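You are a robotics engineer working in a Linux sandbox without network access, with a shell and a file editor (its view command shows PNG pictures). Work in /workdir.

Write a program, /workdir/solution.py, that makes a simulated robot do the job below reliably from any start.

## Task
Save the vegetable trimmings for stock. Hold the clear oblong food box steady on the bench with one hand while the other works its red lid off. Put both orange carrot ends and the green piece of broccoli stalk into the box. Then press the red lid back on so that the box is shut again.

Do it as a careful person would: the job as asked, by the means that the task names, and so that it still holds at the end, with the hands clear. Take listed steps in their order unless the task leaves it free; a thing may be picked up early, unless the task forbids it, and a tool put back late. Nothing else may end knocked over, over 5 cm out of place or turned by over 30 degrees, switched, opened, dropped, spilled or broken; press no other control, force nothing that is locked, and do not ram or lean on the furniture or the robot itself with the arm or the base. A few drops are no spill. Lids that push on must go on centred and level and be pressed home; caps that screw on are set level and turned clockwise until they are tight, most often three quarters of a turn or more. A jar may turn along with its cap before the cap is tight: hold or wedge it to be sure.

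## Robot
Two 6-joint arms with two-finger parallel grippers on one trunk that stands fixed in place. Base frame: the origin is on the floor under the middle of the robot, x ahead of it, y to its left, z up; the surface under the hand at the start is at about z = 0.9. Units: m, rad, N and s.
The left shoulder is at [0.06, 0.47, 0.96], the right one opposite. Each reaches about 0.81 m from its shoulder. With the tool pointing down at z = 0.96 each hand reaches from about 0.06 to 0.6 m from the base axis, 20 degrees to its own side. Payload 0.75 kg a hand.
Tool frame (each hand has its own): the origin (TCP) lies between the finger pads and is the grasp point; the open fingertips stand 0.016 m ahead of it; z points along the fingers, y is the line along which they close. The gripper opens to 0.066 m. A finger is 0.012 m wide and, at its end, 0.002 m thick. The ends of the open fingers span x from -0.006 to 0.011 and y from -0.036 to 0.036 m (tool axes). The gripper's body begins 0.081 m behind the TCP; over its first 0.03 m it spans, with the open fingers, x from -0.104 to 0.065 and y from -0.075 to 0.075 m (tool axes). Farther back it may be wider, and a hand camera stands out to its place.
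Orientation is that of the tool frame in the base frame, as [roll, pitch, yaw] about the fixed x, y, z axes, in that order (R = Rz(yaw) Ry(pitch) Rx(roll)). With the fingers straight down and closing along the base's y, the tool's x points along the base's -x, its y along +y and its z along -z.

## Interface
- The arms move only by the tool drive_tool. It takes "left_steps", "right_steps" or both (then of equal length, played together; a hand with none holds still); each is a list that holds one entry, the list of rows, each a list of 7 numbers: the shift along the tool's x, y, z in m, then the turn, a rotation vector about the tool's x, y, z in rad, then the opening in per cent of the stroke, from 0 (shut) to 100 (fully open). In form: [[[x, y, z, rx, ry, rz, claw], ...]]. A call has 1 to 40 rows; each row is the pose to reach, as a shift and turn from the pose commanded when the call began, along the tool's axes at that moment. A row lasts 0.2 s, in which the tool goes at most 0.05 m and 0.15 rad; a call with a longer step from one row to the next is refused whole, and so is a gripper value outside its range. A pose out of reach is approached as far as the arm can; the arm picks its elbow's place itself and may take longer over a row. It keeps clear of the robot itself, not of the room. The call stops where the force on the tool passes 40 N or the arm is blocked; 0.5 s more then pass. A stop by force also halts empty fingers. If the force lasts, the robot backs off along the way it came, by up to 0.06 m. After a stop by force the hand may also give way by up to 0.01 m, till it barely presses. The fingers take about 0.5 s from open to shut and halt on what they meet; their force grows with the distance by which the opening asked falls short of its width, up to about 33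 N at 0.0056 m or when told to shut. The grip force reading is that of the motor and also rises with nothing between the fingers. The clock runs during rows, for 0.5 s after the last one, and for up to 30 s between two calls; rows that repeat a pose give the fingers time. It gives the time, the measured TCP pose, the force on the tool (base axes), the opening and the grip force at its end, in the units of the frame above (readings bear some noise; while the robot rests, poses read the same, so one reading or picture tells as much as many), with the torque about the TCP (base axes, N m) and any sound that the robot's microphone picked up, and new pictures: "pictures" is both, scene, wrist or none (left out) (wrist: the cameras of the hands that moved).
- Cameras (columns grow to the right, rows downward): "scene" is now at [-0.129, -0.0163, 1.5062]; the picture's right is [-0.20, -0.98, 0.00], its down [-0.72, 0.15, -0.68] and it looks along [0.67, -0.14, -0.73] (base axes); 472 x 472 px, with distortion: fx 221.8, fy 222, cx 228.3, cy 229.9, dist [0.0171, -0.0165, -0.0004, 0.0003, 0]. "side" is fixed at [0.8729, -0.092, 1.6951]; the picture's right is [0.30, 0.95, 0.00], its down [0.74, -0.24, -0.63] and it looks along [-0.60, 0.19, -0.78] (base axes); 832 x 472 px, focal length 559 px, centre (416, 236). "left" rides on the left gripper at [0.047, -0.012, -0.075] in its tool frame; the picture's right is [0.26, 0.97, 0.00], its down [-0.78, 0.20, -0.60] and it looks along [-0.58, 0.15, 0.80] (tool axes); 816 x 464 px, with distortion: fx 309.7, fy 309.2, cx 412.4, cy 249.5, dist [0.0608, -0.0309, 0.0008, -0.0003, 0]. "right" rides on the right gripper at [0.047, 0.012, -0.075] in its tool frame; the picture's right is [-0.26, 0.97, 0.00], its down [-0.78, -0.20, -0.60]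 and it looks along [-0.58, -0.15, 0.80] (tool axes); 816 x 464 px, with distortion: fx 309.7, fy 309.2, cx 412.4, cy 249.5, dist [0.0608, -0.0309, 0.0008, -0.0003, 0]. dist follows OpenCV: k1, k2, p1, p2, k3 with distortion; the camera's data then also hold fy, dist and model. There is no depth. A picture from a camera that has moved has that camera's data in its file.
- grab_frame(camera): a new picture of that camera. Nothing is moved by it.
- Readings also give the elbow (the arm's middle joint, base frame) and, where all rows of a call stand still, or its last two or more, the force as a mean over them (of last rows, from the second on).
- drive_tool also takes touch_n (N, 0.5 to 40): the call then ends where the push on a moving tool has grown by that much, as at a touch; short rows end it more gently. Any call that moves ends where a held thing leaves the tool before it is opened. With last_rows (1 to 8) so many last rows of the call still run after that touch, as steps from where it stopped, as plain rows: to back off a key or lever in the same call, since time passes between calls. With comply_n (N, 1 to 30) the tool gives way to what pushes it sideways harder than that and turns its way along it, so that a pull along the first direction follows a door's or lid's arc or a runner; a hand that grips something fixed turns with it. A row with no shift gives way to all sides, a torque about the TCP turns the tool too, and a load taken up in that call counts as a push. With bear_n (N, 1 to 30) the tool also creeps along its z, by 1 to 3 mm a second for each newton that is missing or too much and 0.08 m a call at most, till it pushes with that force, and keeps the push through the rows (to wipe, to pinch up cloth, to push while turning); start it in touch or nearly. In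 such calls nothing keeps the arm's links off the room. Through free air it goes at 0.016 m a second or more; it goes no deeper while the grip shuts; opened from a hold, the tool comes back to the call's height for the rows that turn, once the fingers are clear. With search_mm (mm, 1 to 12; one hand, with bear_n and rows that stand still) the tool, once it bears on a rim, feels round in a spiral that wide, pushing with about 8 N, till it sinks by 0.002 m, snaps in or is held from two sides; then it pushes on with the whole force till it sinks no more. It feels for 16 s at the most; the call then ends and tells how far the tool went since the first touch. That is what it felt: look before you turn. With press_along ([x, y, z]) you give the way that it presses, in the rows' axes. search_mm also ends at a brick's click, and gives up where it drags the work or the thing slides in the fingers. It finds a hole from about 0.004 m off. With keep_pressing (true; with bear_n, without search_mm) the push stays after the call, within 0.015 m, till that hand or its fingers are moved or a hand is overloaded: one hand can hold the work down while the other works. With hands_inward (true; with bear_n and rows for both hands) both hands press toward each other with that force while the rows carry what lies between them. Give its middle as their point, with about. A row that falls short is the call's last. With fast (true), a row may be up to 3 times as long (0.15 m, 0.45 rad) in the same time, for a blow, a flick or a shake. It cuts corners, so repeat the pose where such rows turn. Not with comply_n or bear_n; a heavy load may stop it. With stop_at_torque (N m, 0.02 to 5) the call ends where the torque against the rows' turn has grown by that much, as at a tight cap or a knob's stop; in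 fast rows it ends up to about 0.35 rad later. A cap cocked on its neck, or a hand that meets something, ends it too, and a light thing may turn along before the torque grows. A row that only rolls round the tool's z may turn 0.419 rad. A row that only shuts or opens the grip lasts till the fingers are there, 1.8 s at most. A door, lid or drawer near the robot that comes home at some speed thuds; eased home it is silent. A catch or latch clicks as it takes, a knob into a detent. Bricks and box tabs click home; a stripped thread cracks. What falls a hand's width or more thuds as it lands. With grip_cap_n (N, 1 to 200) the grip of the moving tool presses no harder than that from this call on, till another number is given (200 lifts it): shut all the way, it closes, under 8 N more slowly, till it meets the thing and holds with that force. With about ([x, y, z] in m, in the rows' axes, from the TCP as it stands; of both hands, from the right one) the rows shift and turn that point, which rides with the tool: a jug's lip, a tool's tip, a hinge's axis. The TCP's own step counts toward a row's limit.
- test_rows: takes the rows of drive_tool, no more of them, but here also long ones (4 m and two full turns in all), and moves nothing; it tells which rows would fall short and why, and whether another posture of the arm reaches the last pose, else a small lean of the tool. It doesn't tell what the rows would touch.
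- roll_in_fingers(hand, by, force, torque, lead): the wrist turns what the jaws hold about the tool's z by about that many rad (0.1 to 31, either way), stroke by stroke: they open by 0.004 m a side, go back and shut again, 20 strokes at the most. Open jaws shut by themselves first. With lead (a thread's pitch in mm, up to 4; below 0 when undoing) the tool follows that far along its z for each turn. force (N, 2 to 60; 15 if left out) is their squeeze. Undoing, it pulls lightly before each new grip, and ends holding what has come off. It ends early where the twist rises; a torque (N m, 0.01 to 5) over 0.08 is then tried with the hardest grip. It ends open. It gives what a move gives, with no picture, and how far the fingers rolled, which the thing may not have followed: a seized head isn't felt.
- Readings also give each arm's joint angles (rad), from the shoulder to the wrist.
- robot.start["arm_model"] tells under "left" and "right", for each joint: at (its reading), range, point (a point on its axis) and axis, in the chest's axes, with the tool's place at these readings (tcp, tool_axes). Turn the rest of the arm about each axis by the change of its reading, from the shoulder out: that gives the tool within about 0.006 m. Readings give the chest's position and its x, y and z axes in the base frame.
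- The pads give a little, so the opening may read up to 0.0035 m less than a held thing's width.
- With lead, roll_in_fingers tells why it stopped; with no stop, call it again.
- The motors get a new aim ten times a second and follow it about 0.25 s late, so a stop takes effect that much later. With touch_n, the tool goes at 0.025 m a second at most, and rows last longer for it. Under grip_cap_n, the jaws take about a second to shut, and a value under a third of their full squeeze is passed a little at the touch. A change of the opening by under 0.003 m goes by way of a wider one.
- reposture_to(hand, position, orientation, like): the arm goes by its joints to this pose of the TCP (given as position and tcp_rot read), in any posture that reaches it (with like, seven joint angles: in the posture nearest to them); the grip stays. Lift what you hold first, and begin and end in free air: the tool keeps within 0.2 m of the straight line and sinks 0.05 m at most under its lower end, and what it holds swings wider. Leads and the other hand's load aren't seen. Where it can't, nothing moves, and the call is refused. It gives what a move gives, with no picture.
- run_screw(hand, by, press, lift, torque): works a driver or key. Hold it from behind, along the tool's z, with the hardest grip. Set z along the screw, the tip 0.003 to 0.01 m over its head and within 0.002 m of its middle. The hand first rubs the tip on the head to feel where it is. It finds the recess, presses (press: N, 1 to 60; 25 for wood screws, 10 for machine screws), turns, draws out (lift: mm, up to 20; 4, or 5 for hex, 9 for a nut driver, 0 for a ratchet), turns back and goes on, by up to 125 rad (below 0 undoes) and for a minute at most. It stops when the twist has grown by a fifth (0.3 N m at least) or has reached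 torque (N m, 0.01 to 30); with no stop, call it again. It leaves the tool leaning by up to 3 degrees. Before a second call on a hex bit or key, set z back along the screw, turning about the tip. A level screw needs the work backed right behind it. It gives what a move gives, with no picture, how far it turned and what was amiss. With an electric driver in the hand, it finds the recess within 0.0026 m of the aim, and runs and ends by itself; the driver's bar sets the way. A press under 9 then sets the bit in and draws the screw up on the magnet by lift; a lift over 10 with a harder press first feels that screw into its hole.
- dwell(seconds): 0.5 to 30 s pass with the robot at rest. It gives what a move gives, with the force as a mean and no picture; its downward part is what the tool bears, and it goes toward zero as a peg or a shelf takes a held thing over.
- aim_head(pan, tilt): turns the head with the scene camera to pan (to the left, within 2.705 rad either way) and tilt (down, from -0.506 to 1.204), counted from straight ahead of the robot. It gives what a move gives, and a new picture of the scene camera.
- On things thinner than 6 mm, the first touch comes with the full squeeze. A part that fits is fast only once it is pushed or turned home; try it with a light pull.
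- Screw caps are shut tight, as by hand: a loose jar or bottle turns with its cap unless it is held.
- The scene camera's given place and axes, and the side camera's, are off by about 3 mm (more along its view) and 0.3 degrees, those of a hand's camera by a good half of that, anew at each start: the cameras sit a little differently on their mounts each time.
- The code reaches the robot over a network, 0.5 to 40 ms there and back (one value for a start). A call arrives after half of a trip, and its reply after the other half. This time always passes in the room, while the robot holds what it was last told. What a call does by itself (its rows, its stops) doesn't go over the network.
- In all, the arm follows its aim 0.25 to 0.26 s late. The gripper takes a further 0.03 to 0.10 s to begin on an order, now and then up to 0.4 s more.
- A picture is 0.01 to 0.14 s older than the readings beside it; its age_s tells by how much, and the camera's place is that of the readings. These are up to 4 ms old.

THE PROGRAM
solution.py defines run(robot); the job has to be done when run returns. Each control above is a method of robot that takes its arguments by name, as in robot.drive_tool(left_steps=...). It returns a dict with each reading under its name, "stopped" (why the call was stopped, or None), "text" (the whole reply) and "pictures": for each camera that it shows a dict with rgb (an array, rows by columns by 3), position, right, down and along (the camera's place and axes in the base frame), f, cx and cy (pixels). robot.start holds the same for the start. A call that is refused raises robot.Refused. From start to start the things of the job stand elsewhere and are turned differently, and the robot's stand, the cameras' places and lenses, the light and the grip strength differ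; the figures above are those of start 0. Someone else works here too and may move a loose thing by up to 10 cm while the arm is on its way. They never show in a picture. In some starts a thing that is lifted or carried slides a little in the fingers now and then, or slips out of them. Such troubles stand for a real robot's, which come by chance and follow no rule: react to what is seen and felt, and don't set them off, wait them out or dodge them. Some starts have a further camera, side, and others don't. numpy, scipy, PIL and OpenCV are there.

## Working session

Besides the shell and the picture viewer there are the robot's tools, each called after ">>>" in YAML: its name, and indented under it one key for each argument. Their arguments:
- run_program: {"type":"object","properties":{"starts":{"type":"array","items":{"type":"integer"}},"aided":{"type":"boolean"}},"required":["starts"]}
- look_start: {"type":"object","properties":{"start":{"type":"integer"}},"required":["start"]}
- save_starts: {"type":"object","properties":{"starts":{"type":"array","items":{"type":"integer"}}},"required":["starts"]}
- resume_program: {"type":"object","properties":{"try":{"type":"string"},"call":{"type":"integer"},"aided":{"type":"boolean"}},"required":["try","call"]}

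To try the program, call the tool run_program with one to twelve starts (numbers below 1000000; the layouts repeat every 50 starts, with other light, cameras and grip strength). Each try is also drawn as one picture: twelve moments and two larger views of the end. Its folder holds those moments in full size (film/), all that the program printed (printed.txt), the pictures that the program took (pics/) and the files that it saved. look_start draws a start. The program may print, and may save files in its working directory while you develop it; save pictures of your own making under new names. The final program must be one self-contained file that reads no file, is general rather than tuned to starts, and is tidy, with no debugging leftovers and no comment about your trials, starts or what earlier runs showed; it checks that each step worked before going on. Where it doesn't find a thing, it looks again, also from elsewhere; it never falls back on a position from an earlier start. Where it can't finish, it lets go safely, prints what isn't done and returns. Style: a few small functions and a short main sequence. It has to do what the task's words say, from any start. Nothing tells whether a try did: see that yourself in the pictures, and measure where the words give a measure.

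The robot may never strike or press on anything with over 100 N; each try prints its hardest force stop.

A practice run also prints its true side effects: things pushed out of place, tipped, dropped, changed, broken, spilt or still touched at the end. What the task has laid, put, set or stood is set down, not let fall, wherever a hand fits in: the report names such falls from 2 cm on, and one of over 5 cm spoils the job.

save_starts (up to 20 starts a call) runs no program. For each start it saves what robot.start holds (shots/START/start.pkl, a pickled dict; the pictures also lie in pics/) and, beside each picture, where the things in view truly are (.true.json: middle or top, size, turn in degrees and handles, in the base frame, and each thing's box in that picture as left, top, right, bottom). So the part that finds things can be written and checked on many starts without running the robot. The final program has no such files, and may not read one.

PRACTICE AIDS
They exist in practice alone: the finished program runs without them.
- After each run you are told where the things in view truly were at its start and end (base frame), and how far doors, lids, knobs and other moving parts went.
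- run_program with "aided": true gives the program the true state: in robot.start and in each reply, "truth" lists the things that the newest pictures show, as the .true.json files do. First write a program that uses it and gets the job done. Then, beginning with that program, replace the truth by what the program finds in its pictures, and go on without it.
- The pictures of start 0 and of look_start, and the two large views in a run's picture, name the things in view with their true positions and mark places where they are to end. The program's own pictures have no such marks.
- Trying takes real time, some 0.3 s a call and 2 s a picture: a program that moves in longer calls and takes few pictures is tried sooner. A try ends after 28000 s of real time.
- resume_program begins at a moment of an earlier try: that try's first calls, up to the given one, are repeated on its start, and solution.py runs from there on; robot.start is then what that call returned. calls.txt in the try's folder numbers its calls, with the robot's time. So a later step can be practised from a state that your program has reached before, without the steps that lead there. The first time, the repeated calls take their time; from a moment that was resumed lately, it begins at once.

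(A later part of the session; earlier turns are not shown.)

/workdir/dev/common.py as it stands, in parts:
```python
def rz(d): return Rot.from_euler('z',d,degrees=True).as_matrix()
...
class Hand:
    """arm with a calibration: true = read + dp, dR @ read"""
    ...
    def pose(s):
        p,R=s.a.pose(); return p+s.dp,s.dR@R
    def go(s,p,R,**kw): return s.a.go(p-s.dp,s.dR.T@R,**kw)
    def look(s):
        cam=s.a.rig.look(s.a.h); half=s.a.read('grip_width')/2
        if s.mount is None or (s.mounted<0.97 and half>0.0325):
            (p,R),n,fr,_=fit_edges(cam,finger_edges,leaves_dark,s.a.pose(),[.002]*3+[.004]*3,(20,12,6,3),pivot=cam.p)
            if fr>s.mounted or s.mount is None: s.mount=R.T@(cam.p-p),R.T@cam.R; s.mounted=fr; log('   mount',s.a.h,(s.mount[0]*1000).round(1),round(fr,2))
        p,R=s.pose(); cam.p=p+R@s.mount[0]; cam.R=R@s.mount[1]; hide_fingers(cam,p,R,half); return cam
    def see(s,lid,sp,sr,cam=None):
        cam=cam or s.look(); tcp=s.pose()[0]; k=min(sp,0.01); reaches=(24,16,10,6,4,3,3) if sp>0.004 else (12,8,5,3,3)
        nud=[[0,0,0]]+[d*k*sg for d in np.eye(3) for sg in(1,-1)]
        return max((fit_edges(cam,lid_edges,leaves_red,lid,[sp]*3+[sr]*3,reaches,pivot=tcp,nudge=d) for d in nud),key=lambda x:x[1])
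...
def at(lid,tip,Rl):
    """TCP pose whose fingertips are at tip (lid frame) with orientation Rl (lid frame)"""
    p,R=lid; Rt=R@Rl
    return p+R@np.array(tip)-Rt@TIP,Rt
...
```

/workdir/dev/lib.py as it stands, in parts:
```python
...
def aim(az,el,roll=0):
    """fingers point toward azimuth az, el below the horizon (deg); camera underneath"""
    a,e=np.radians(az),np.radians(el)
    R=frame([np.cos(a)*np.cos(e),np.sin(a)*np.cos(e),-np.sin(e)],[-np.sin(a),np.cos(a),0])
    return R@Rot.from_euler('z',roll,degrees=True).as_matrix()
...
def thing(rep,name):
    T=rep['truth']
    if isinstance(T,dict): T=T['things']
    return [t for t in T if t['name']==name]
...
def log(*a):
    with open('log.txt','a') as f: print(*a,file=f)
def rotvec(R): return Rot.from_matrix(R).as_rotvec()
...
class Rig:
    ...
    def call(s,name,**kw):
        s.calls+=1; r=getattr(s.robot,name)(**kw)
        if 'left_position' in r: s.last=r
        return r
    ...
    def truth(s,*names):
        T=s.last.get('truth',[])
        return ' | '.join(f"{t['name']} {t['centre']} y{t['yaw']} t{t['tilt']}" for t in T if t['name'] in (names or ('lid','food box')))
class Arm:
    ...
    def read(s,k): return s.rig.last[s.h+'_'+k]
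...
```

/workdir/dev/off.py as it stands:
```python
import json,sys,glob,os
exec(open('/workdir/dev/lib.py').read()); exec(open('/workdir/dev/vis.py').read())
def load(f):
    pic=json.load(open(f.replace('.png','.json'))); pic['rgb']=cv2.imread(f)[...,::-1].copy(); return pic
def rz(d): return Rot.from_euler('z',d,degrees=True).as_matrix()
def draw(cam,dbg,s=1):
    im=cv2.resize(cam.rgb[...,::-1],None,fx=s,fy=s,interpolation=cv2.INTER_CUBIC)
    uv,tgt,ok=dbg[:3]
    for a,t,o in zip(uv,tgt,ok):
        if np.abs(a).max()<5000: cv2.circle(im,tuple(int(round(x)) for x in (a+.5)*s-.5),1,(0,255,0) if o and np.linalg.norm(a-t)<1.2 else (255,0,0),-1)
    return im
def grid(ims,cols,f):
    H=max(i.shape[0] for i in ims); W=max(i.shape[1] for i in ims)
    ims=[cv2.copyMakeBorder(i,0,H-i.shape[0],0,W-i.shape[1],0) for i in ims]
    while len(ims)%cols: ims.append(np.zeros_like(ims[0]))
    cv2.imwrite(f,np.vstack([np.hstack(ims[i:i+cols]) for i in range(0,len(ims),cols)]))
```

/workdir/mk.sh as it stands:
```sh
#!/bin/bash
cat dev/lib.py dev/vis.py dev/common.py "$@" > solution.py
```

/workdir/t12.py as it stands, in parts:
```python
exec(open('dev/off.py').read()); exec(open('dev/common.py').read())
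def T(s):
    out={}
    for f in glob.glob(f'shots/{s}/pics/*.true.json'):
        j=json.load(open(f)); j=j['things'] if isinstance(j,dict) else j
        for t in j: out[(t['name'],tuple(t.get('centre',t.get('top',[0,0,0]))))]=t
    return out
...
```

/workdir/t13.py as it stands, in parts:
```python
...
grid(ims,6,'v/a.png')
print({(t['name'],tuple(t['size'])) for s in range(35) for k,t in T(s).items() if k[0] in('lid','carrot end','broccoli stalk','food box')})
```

View /workdir/v/a.png

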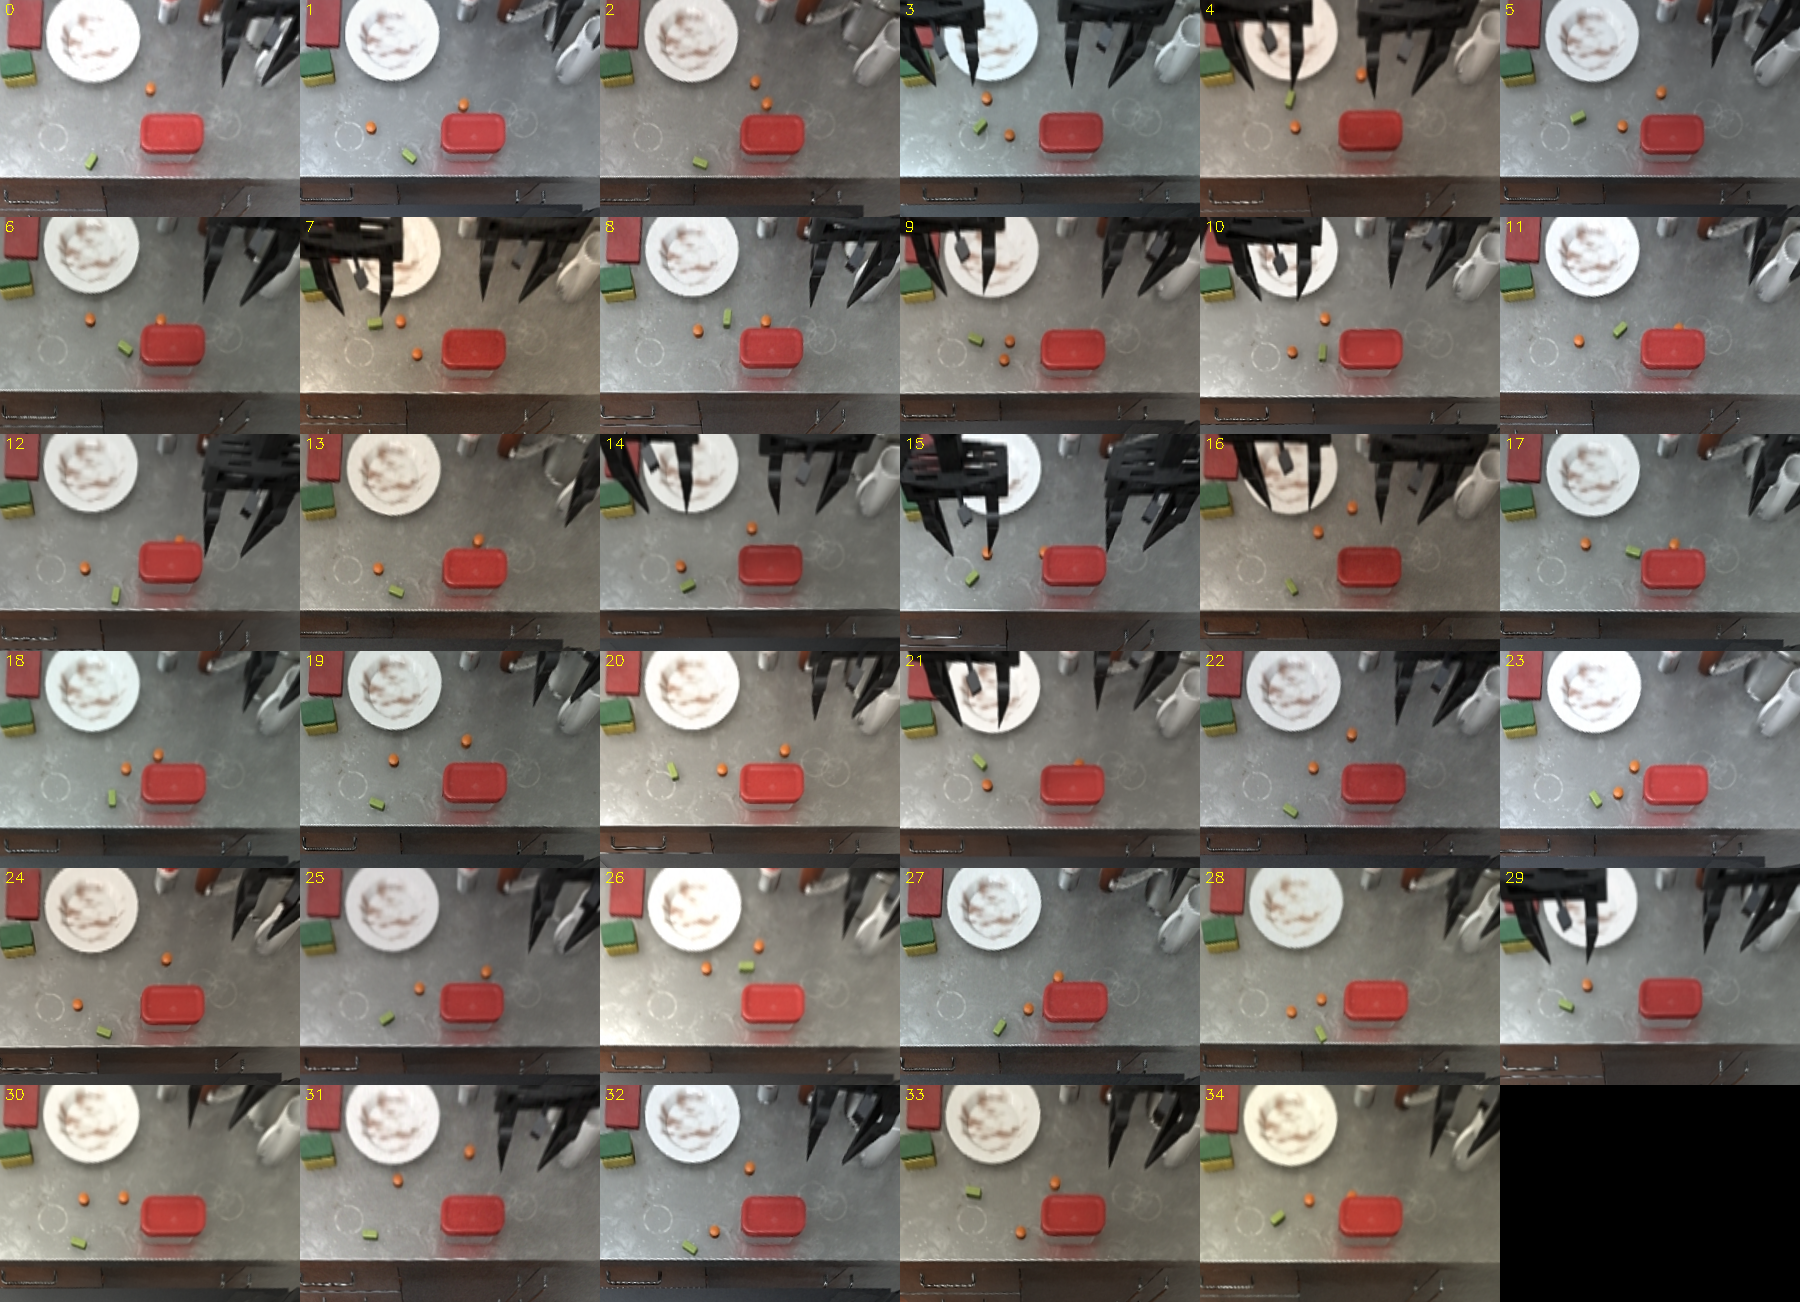

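View /workdir/v/b.png

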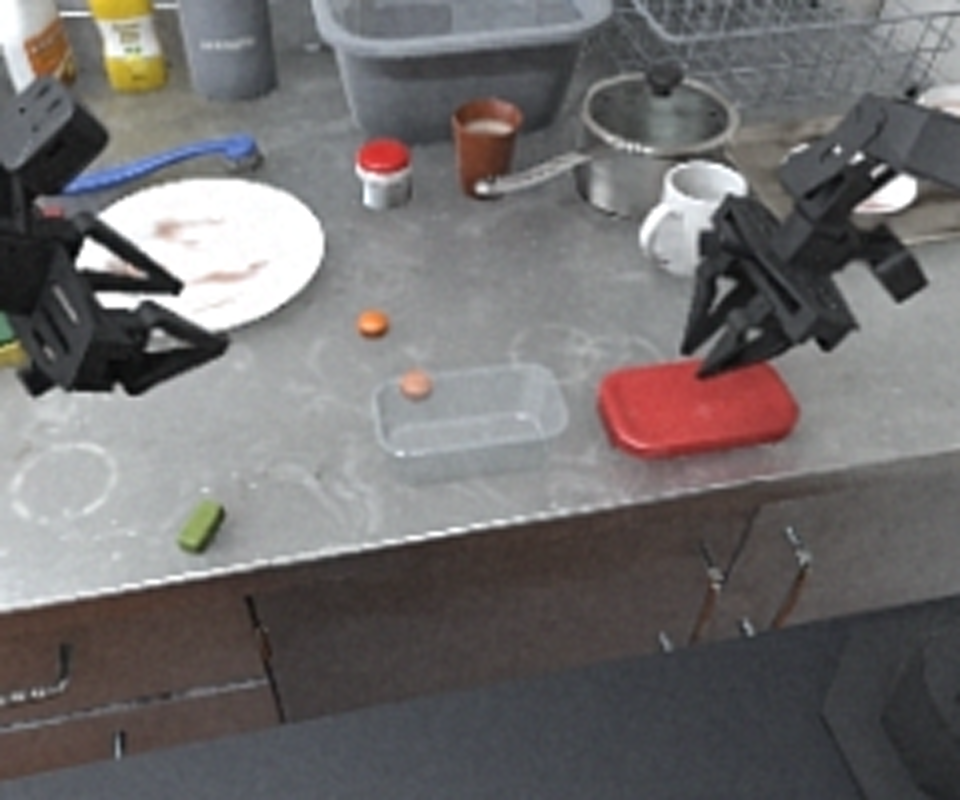

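```bash
cd /workdir; python3 -c "
import json;j=json.load(open('shots/0/pics/000_right.true.json'));print(str(j)[:700])"; python3 - <<'E'
exec(open('dev/off.py').read())
P='runs/015_start0/pics/'
def crop(f,x,y,w,h,s): return cv2.resize(cv2.imread(f)[y:y+h,x:x+w],None,fx=s,fy=s,interpolation=cv2.INTER_CUBIC)
a=[crop(P+'058_left.png',465,170,190,95,4),crop(P+'059_left.png',465,70,190,95,4),crop(P+'062_right.png',440,175,130,130,4),crop(P+'061_right.png',265,0,290,195,2.7)]
best=[]
for s in range(35):
    for c in('left','right'):
        f=glob.glob(f'shots/{s}/pics/*{c}.true.json')[0]; j=json.load(open(f)); j=j['things'] if isinstance(j,dict) else j
        for t in j:
            if t['name']=='broccoli stalk':
                b=[v for k,v in t.items() if isinstance(v,list) and len(v)==4 and np.ndim(v)==1][0]; best.append(((b[2]-b[0])*(b[3]-b[1]),f.replace('.true.json','.png'),b))
best.sort(reverse=True)
row=[crop(f,max(int(b[0])-10,0),max(int(b[1])-10,0),75,75,5) for _,f,b in best[:4]]
grid(a+[np.hstack([cv2.resize(r,(375,375)) for r in row[i:i+2]]) for i in(0,2)],2,'v/c.png')
E
```

```text
{'time_s': 0.0, 'things': [{'name': 'food box', 'centre': [0.36, -0.142, 0.93], 'size': [0.162, 0.09, 0.061], 'yaw': -90.0, 'tilt': 0, 'foot_top_z': [0.9, 0.961], 'box': [454, 78, 575, 113]}, {'name': 'carrot end', 'centre': [0.446, -0.118, 0.908], 'size': [0.032, 0.032, 0.017], 'yaw': -151.0, 'tilt': 0, 'foot_top_z': [0.9, 0.917]}, {'name': 'broccoli stalk', 'centre': [0.321, 0.084, 0.909], 'size': [0.045, 0.022, 0.018], 'yaw': -32.0, 'tilt': 0, 'foot_top_z': [0.9, 0.918], 'box': [750, -15, 824, 59]}, {'name': 'carrot end', 'centre': [0.54, -0.091, 0.908], 'size': [0.032, 0.032, 0.017], 'yaw': 0.0, 'tilt': 0, 'foot_top_z': [0.9, 0.917]}, {'name': 'lid', 'centre': [0.36, -0.142, 0.959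], 'sizTraceback (most recent call last):
  File "<stdin>", line 11, in <module>
IndexError: list index out of range
```

```bash
cd /workdir; python3 - <<'E'
exec(open('dev/off.py').read())
P='runs/015_start0/pics/'
def crop(f,x,y,w,h,s): return cv2.resize(cv2.imread(f)[y:y+h,x:x+w],None,fx=s,fy=s,interpolation=cv2.INTER_CUBIC)
a=[crop(P+'058_left.png',465,170,190,95,4),crop(P+'059_left.png',465,70,190,95,4),crop(P+'062_right.png',440,175,130,130,4),crop(P+'061_right.png',265,0,290,195,2.7)]
best=[]
for s in range(35):
    for c in('left','right'):
        f=glob.glob(f'shots/{s}/pics/*{c}.true.json')[0]
        for t in json.load(open(f))['things']:
            b=t.get('box')
            if t['name']=='broccoli stalk' and b and b[1]>10 and b[2]<790: best.append(((b[2]-b[0])*(b[3]-b[1]),f.replace('.true.json','.png'),b))
best.sort(reverse=True)
row=[crop(f,max(int(b[0])-10,0),max(int(b[1])-10,0),75,75,5) for _,f,b in best[:4]]
grid(a+[np.hstack([cv2.resize(r,(375,375)) for r in row[i:i+2]]) for i in(0,2)],2,'v/c.png')
E
```

```text
(no output)
```

View /workdir/v/c.png

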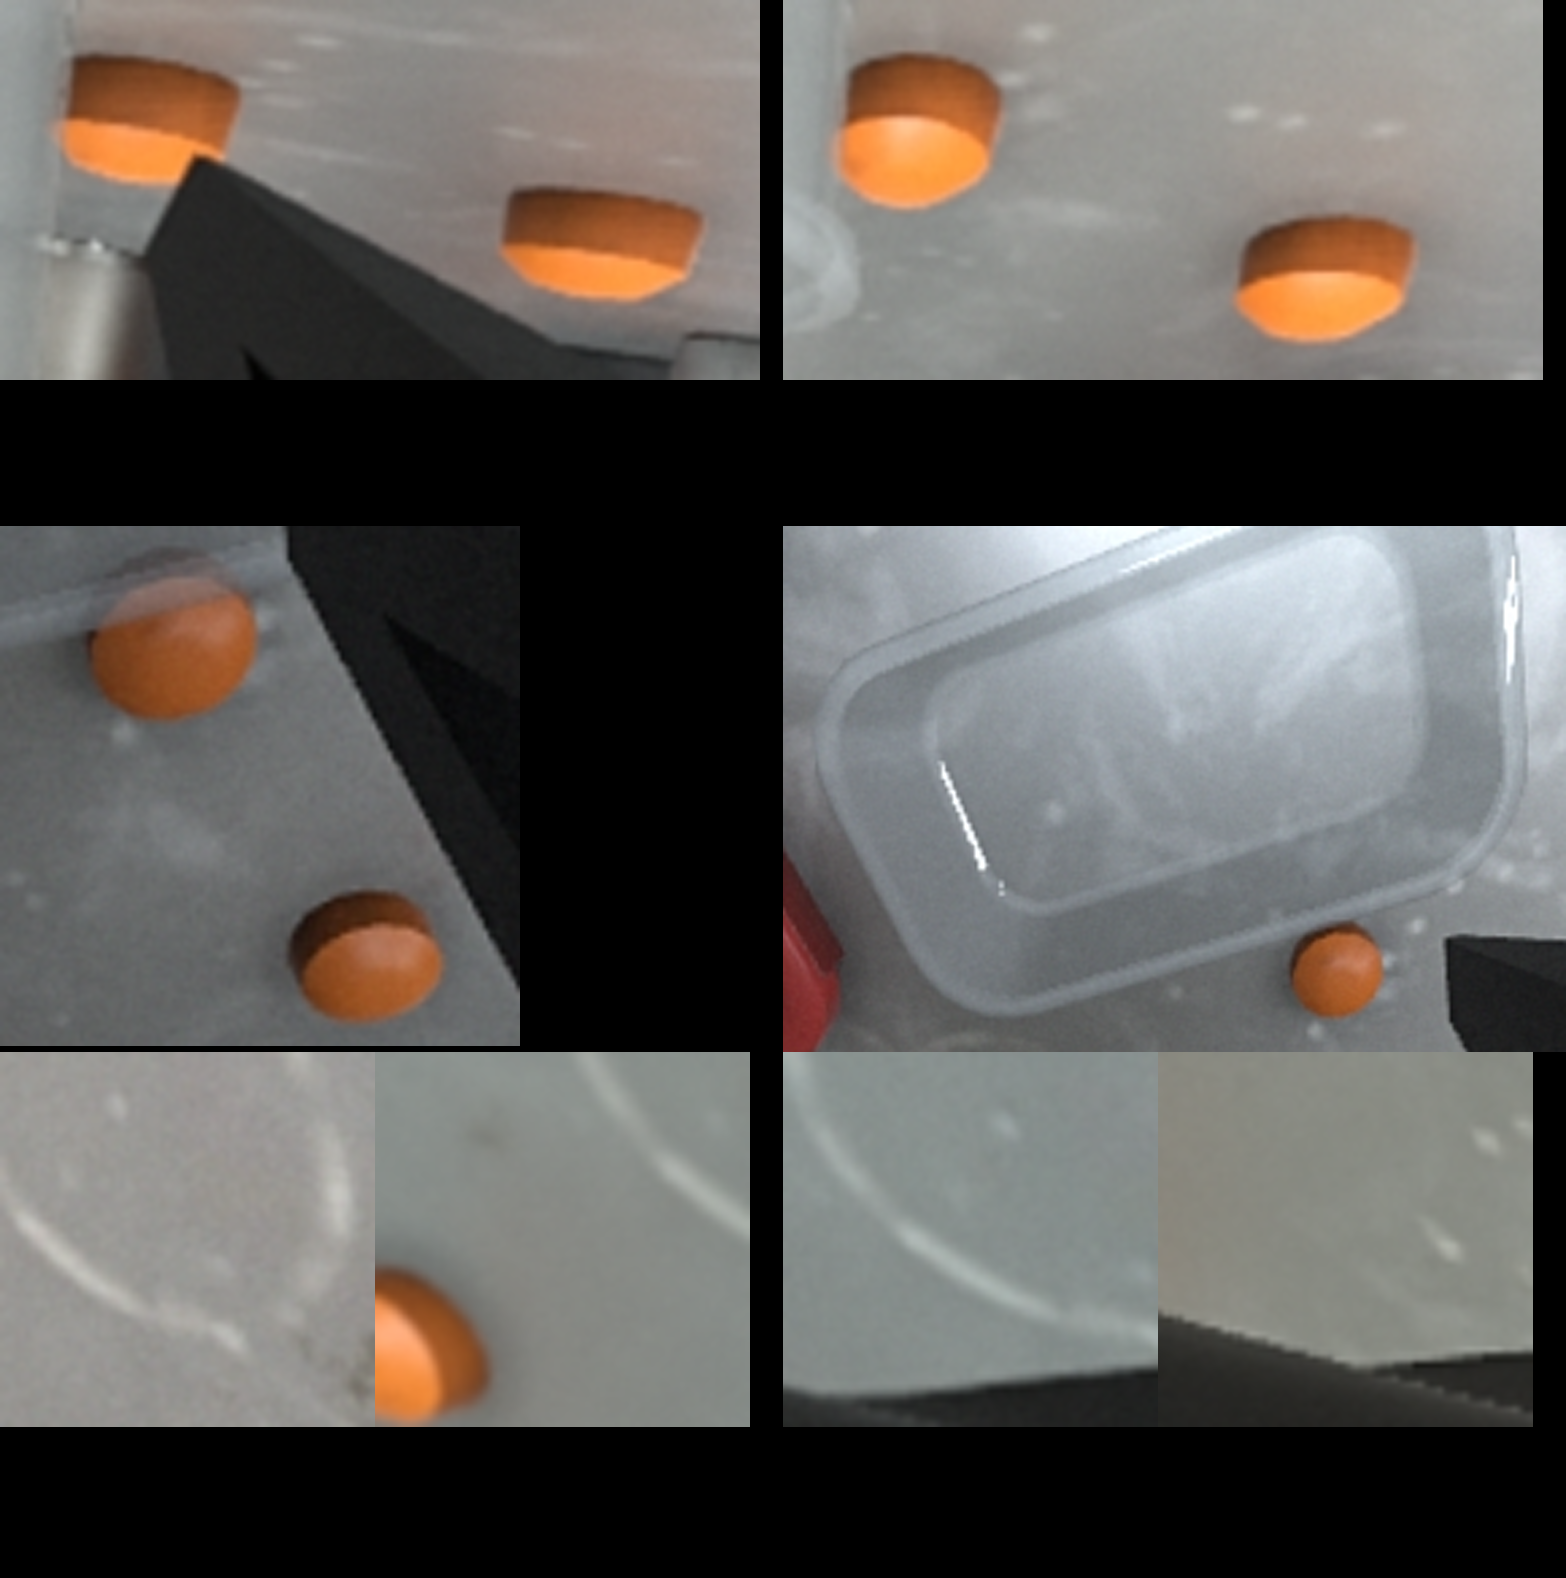

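```bash
cd /workdir
cat > dev/e14.py <<'E'
def run(robot):
    rig=Rig(robot); L,R=Hand(rig.left),Hand(rig.right); D=[]
    c=np.array(thing(robot.start,'lid')[0]['centre']); lid=(np.array([c[0],c[1],0.968]),rz(-90))
    def note(H,tag,sp=0.012,sr=0.06):
        cam=H.look(); (p,Rm),n,fr,_=H.see(lid,sp,sr,cam); tp,tR=H.pose()
        D.append(dict(h=H.a.h,tag=tag,q=np.array(H.a.read('joint angles')),read=H.a.pose(),rel=(tR.T@(p-tp),tR.T@Rm),n=n,fr=fr,qc=H.a.qc.copy(),F=H.a.read('ft_force'),qk=H.a.q.copy()))
        if fr>0.7:
            S=lid[1]@Rm.T; H.dp=H.dp+lid[0]+S@(tp-p)-tp; H.dR=S@H.dR
        log('   ',tag,(H.dp*1000).round(1),np.degrees(rotvec(H.dR)).round(1),n,round(fr,2),D[-1]['q'],H.a.qc.round(2))
    L.go(np.array([0.28,0.4,1.17]),aim(0,90),tries=1)
    R.go(c+[0,-0.16,0.14],aim(0,90),tries=1); R.look()
    for tip,Rl in(([0,0.02,0.12],aim(90,90)),([0,0.01,0.06],aim(90,90)),([0,-0.05,0.07],aim(90,65)),([0.06,-0.03,0.08],aim(135,65)),([0.11,0,0.06],aim(180,60)),([0.07,0,0.10],aim(180,75)),([0.0,0,0.11],aim(180,90)),
                  ([0,0,0.10],aim(135,90)),([0,0,0.10],aim(45,90)),([0.0,0,0.10],aim(180,90,180)),([0.03,-0.04,0.10],aim(180,65,180)),([-0.01,0,0.08],aim(180,65,180)),([-0.02,-0.043,0.045],aim(180,65,180)),([-0.035,-0.043,0.015],aim(180,65,180)),([-0.02,-0.043,0.045],aim(180,65,180)),([-0.11,0,0.09],aim(180,65,180)),([-0.01,0,0.08],aim(180,65,180))):
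        try: R.go(*at(lid,tip,Rl),tries=1); note(R,str(tip))
        except AssertionError as e: log(e)
    R.go(np.array([0.28,-0.47,1.15]),aim(0,90),tries=1)
    Rl=aim(23,35); c=np.array([-0.0565,-0.0056,-0.0612]); fw=rz(23)[:,0]
    for tip,Rl in(([-0.16,0,0.09],aim(10,55)),([-0.16,-0.04,0.07],aim(35,50)),(c-fw*0.08+[0,0,0.14],Rl),(c-fw*0.06+[0,0,0.075],Rl),(c-Rl[:,2]*0.065,Rl),(c-Rl[:,2]*0.05,Rl),(c-Rl[:,2]*0.032,Rl),(c-Rl[:,2]*0.05,Rl),(c-fw*0.06+[0,0,0.075],Rl),([-0.16,0,0.09],aim(10,55))):
        try: L.go(*at(lid,tip,Rl),tries=1,step=0.015); note(L,str(np.round(tip,3)),0.008,0.03)
        except AssertionError as e: log(e)
    rig.call('drive_tool',right_steps=[[[0,0,0,0,0,0,100]]],pictures='scene'); log(rig.truth())
    pickle.dump((D,lid,{k:v for k,v in robot.start.items() if k!='pictures'}),open('D.pkl','wb'))
E
./mk.sh dev/e14.py
```

```text
(no output)
```

>>> run_program:
  starts: [25,14,2]
  aided: true

```text
start 25: the program ran to its end; ended at 58 s after 59 calls; force stops 0; side effects: none; picture: runs/020_start25/film.png
truly, at the start (base frame, m): food box middle [0.31, -0.138, 0.93], turned -90.0 degrees; carrot end middle [0.446, -0.196, 0.908], turned -52.0 degrees; broccoli stalk middle [0.305, 0.099, 0.909], turned -56.0 degrees; carrot end middle [0.397, 0.003, 0.908], turned -139.0 degrees; lid middle [0.31, -0.138, 0.959], turned -90.0 degrees; worn scouring pad middle [0.55, 0.5, 0.905]; sponge middle [0.535, 0.302, 0.916]; coffee mug middle [0.53, -0.427, 0.947], turned 110.0 degrees
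truly, at the end (base frame, m): food box middle [0.31, -0.138, 0.93], turned -90.0 degrees; carrot end middle [0.446, -0.196, 0.908], turned -52.0 degrees; broccoli stalk middle [0.305, 0.099, 0.909], turned -56.0 degrees; carrot end middle [0.397, 0.003, 0.908], turned -139.0 degrees; lid middle [0.31, -0.138, 0.959], turned -90.0 degrees; coffee mug middle [0.53, -0.427, 0.947], turned 110.0 degrees; saucepan lid middle [0.682, -0.448, 1.015], turned 115.0 degrees; saucepan middle [0.647, -0.373, 0.949], turned 115.0 degrees
truly, parts that move: top drawer slides from 0 (shut) to 420 (open) mm: 0 at the start, 0 to 0 on the way, 0 at the end; dial turns from 0 (shut) to 355 (open) degrees: 0 at the start, 0 to 0 on the way, 0 at the end; left cupboard door turns from 0 (shut) to 95 (open) degrees: 0 at the start, 0 to 0 on the way, 0 at the end

start 14: the program ran to its end; ended at 57 s after 59 calls; force stops 1, the hardest at 40 N; side effects: none; picture: runs/020_start14/film.png
truly, at the start (base frame, m): food box middle [0.31, -0.084, 0.93], turned -90.0 degrees; carrot end middle [0.463, -0.039, 0.908], turned -162.0 degrees; broccoli stalk middle [0.292, 0.15, 0.909], turned 117.0 degrees; carrot end middle [0.352, 0.171, 0.908], turned -67.0 degrees; lid middle [0.31, -0.084, 0.959], turned -90.0 degrees; sponge middle [0.535, 0.356, 0.916]; dirty plate middle [0.625, 0.136, 0.912], turned -90.0 degrees; coffee mug middle [0.53, -0.374, 0.947], turned 110.0 degrees
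truly, at the end (base frame, m): food box middle [0.31, -0.084, 0.93], turned -90.0 degrees; carrot end middle [0.463, -0.039, 0.908], turned -162.0 degrees; broccoli stalk middle [0.292, 0.15, 0.909], turned 117.0 degrees; carrot end middle [0.352, 0.171, 0.908], turned -67.0 degrees; lid middle [0.31, -0.084, 0.959], turned -90.0 degrees; coffee mug middle [0.53, -0.374, 0.947], turned 110.0 degrees; sauce plate middle [0.615, -0.619, 0.914], turned -90.0 degrees; saucepan lid middle [0.682, -0.394, 1.015], turned 115.0 degrees
truly, parts that move: top drawer slides from 0 (shut) to 420 (open) mm: 0 at the start, 0 to 0 on the way, 0 at the end; dial turns from 0 (shut) to 355 (open) degrees: 0 at the start, 0 to 0 on the way, 0 at the end; left cupboard door turns from 0 (shut) to 95 (open) degrees: 0 at the start, 0 to 0 on the way, 0 at the end

start 2: the program ran to its end; ended at 59 s after 59 calls; force stops 0; side effects: none; picture: runs/020_start2/film.png
truly, at the start (base frame, m): food box middle [0.31, -0.251, 0.93], turned -90.0 degrees; carrot end middle [0.444, -0.256, 0.908], turned 0.0 degrees; broccoli stalk middle [0.266, -0.058, 0.909], turned -110.0 degrees; carrot end middle [0.507, -0.222, 0.908], turned -153.0 degrees; lid middle [0.31, -0.251, 0.959], turned -90.0 degrees; coffee mug middle [0.53, -0.541, 0.947], turned 110.0 degrees; worn scouring pad middle [0.55, 0.4, 0.905]; saucepan lid middle [0.682, -0.562, 1.015], turned 115.0 degrees; saucepan middle [0.647, -0.487, 0.949], turned 115.0 degrees; sponge middle [0.535, 0.189, 0.916]
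truly, at the end (base frame, m): food box middle [0.31, -0.251, 0.93], turned -90.0 degrees; carrot end middle [0.444, -0.256, 0.908], turned 0.0 degrees; broccoli stalk middle [0.266, -0.058, 0.909], turned -110.0 degrees; carrot end middle [0.507, -0.222, 0.908], turned -153.0 degrees; lid middle [0.31, -0.251, 0.959], turned -90.0 degrees; coffee mug middle [0.53, -0.541, 0.947], turned 110.0 degrees; dirty plate middle [0.625, -0.031, 0.912], turned -90.0 degrees; sponge middle [0.535, 0.189, 0.916]; saucepan lid middle [0.682, -0.562, 1.015], turned 115.0 degrees
truly, parts that move: dial turns from 0 (shut) to 355 (open) degrees: 0 at the start, 0 to 0 on the way, 0 at the end; top drawer slides from 0 (shut) to 420 (open) mm: 0 at the start, 0 to 0 on the way, 0 at the end; left cupboard door turns from 0 (shut) to 95 (open) degrees: 0 at the start, 0 to 0 on the way, 0 at the end
```

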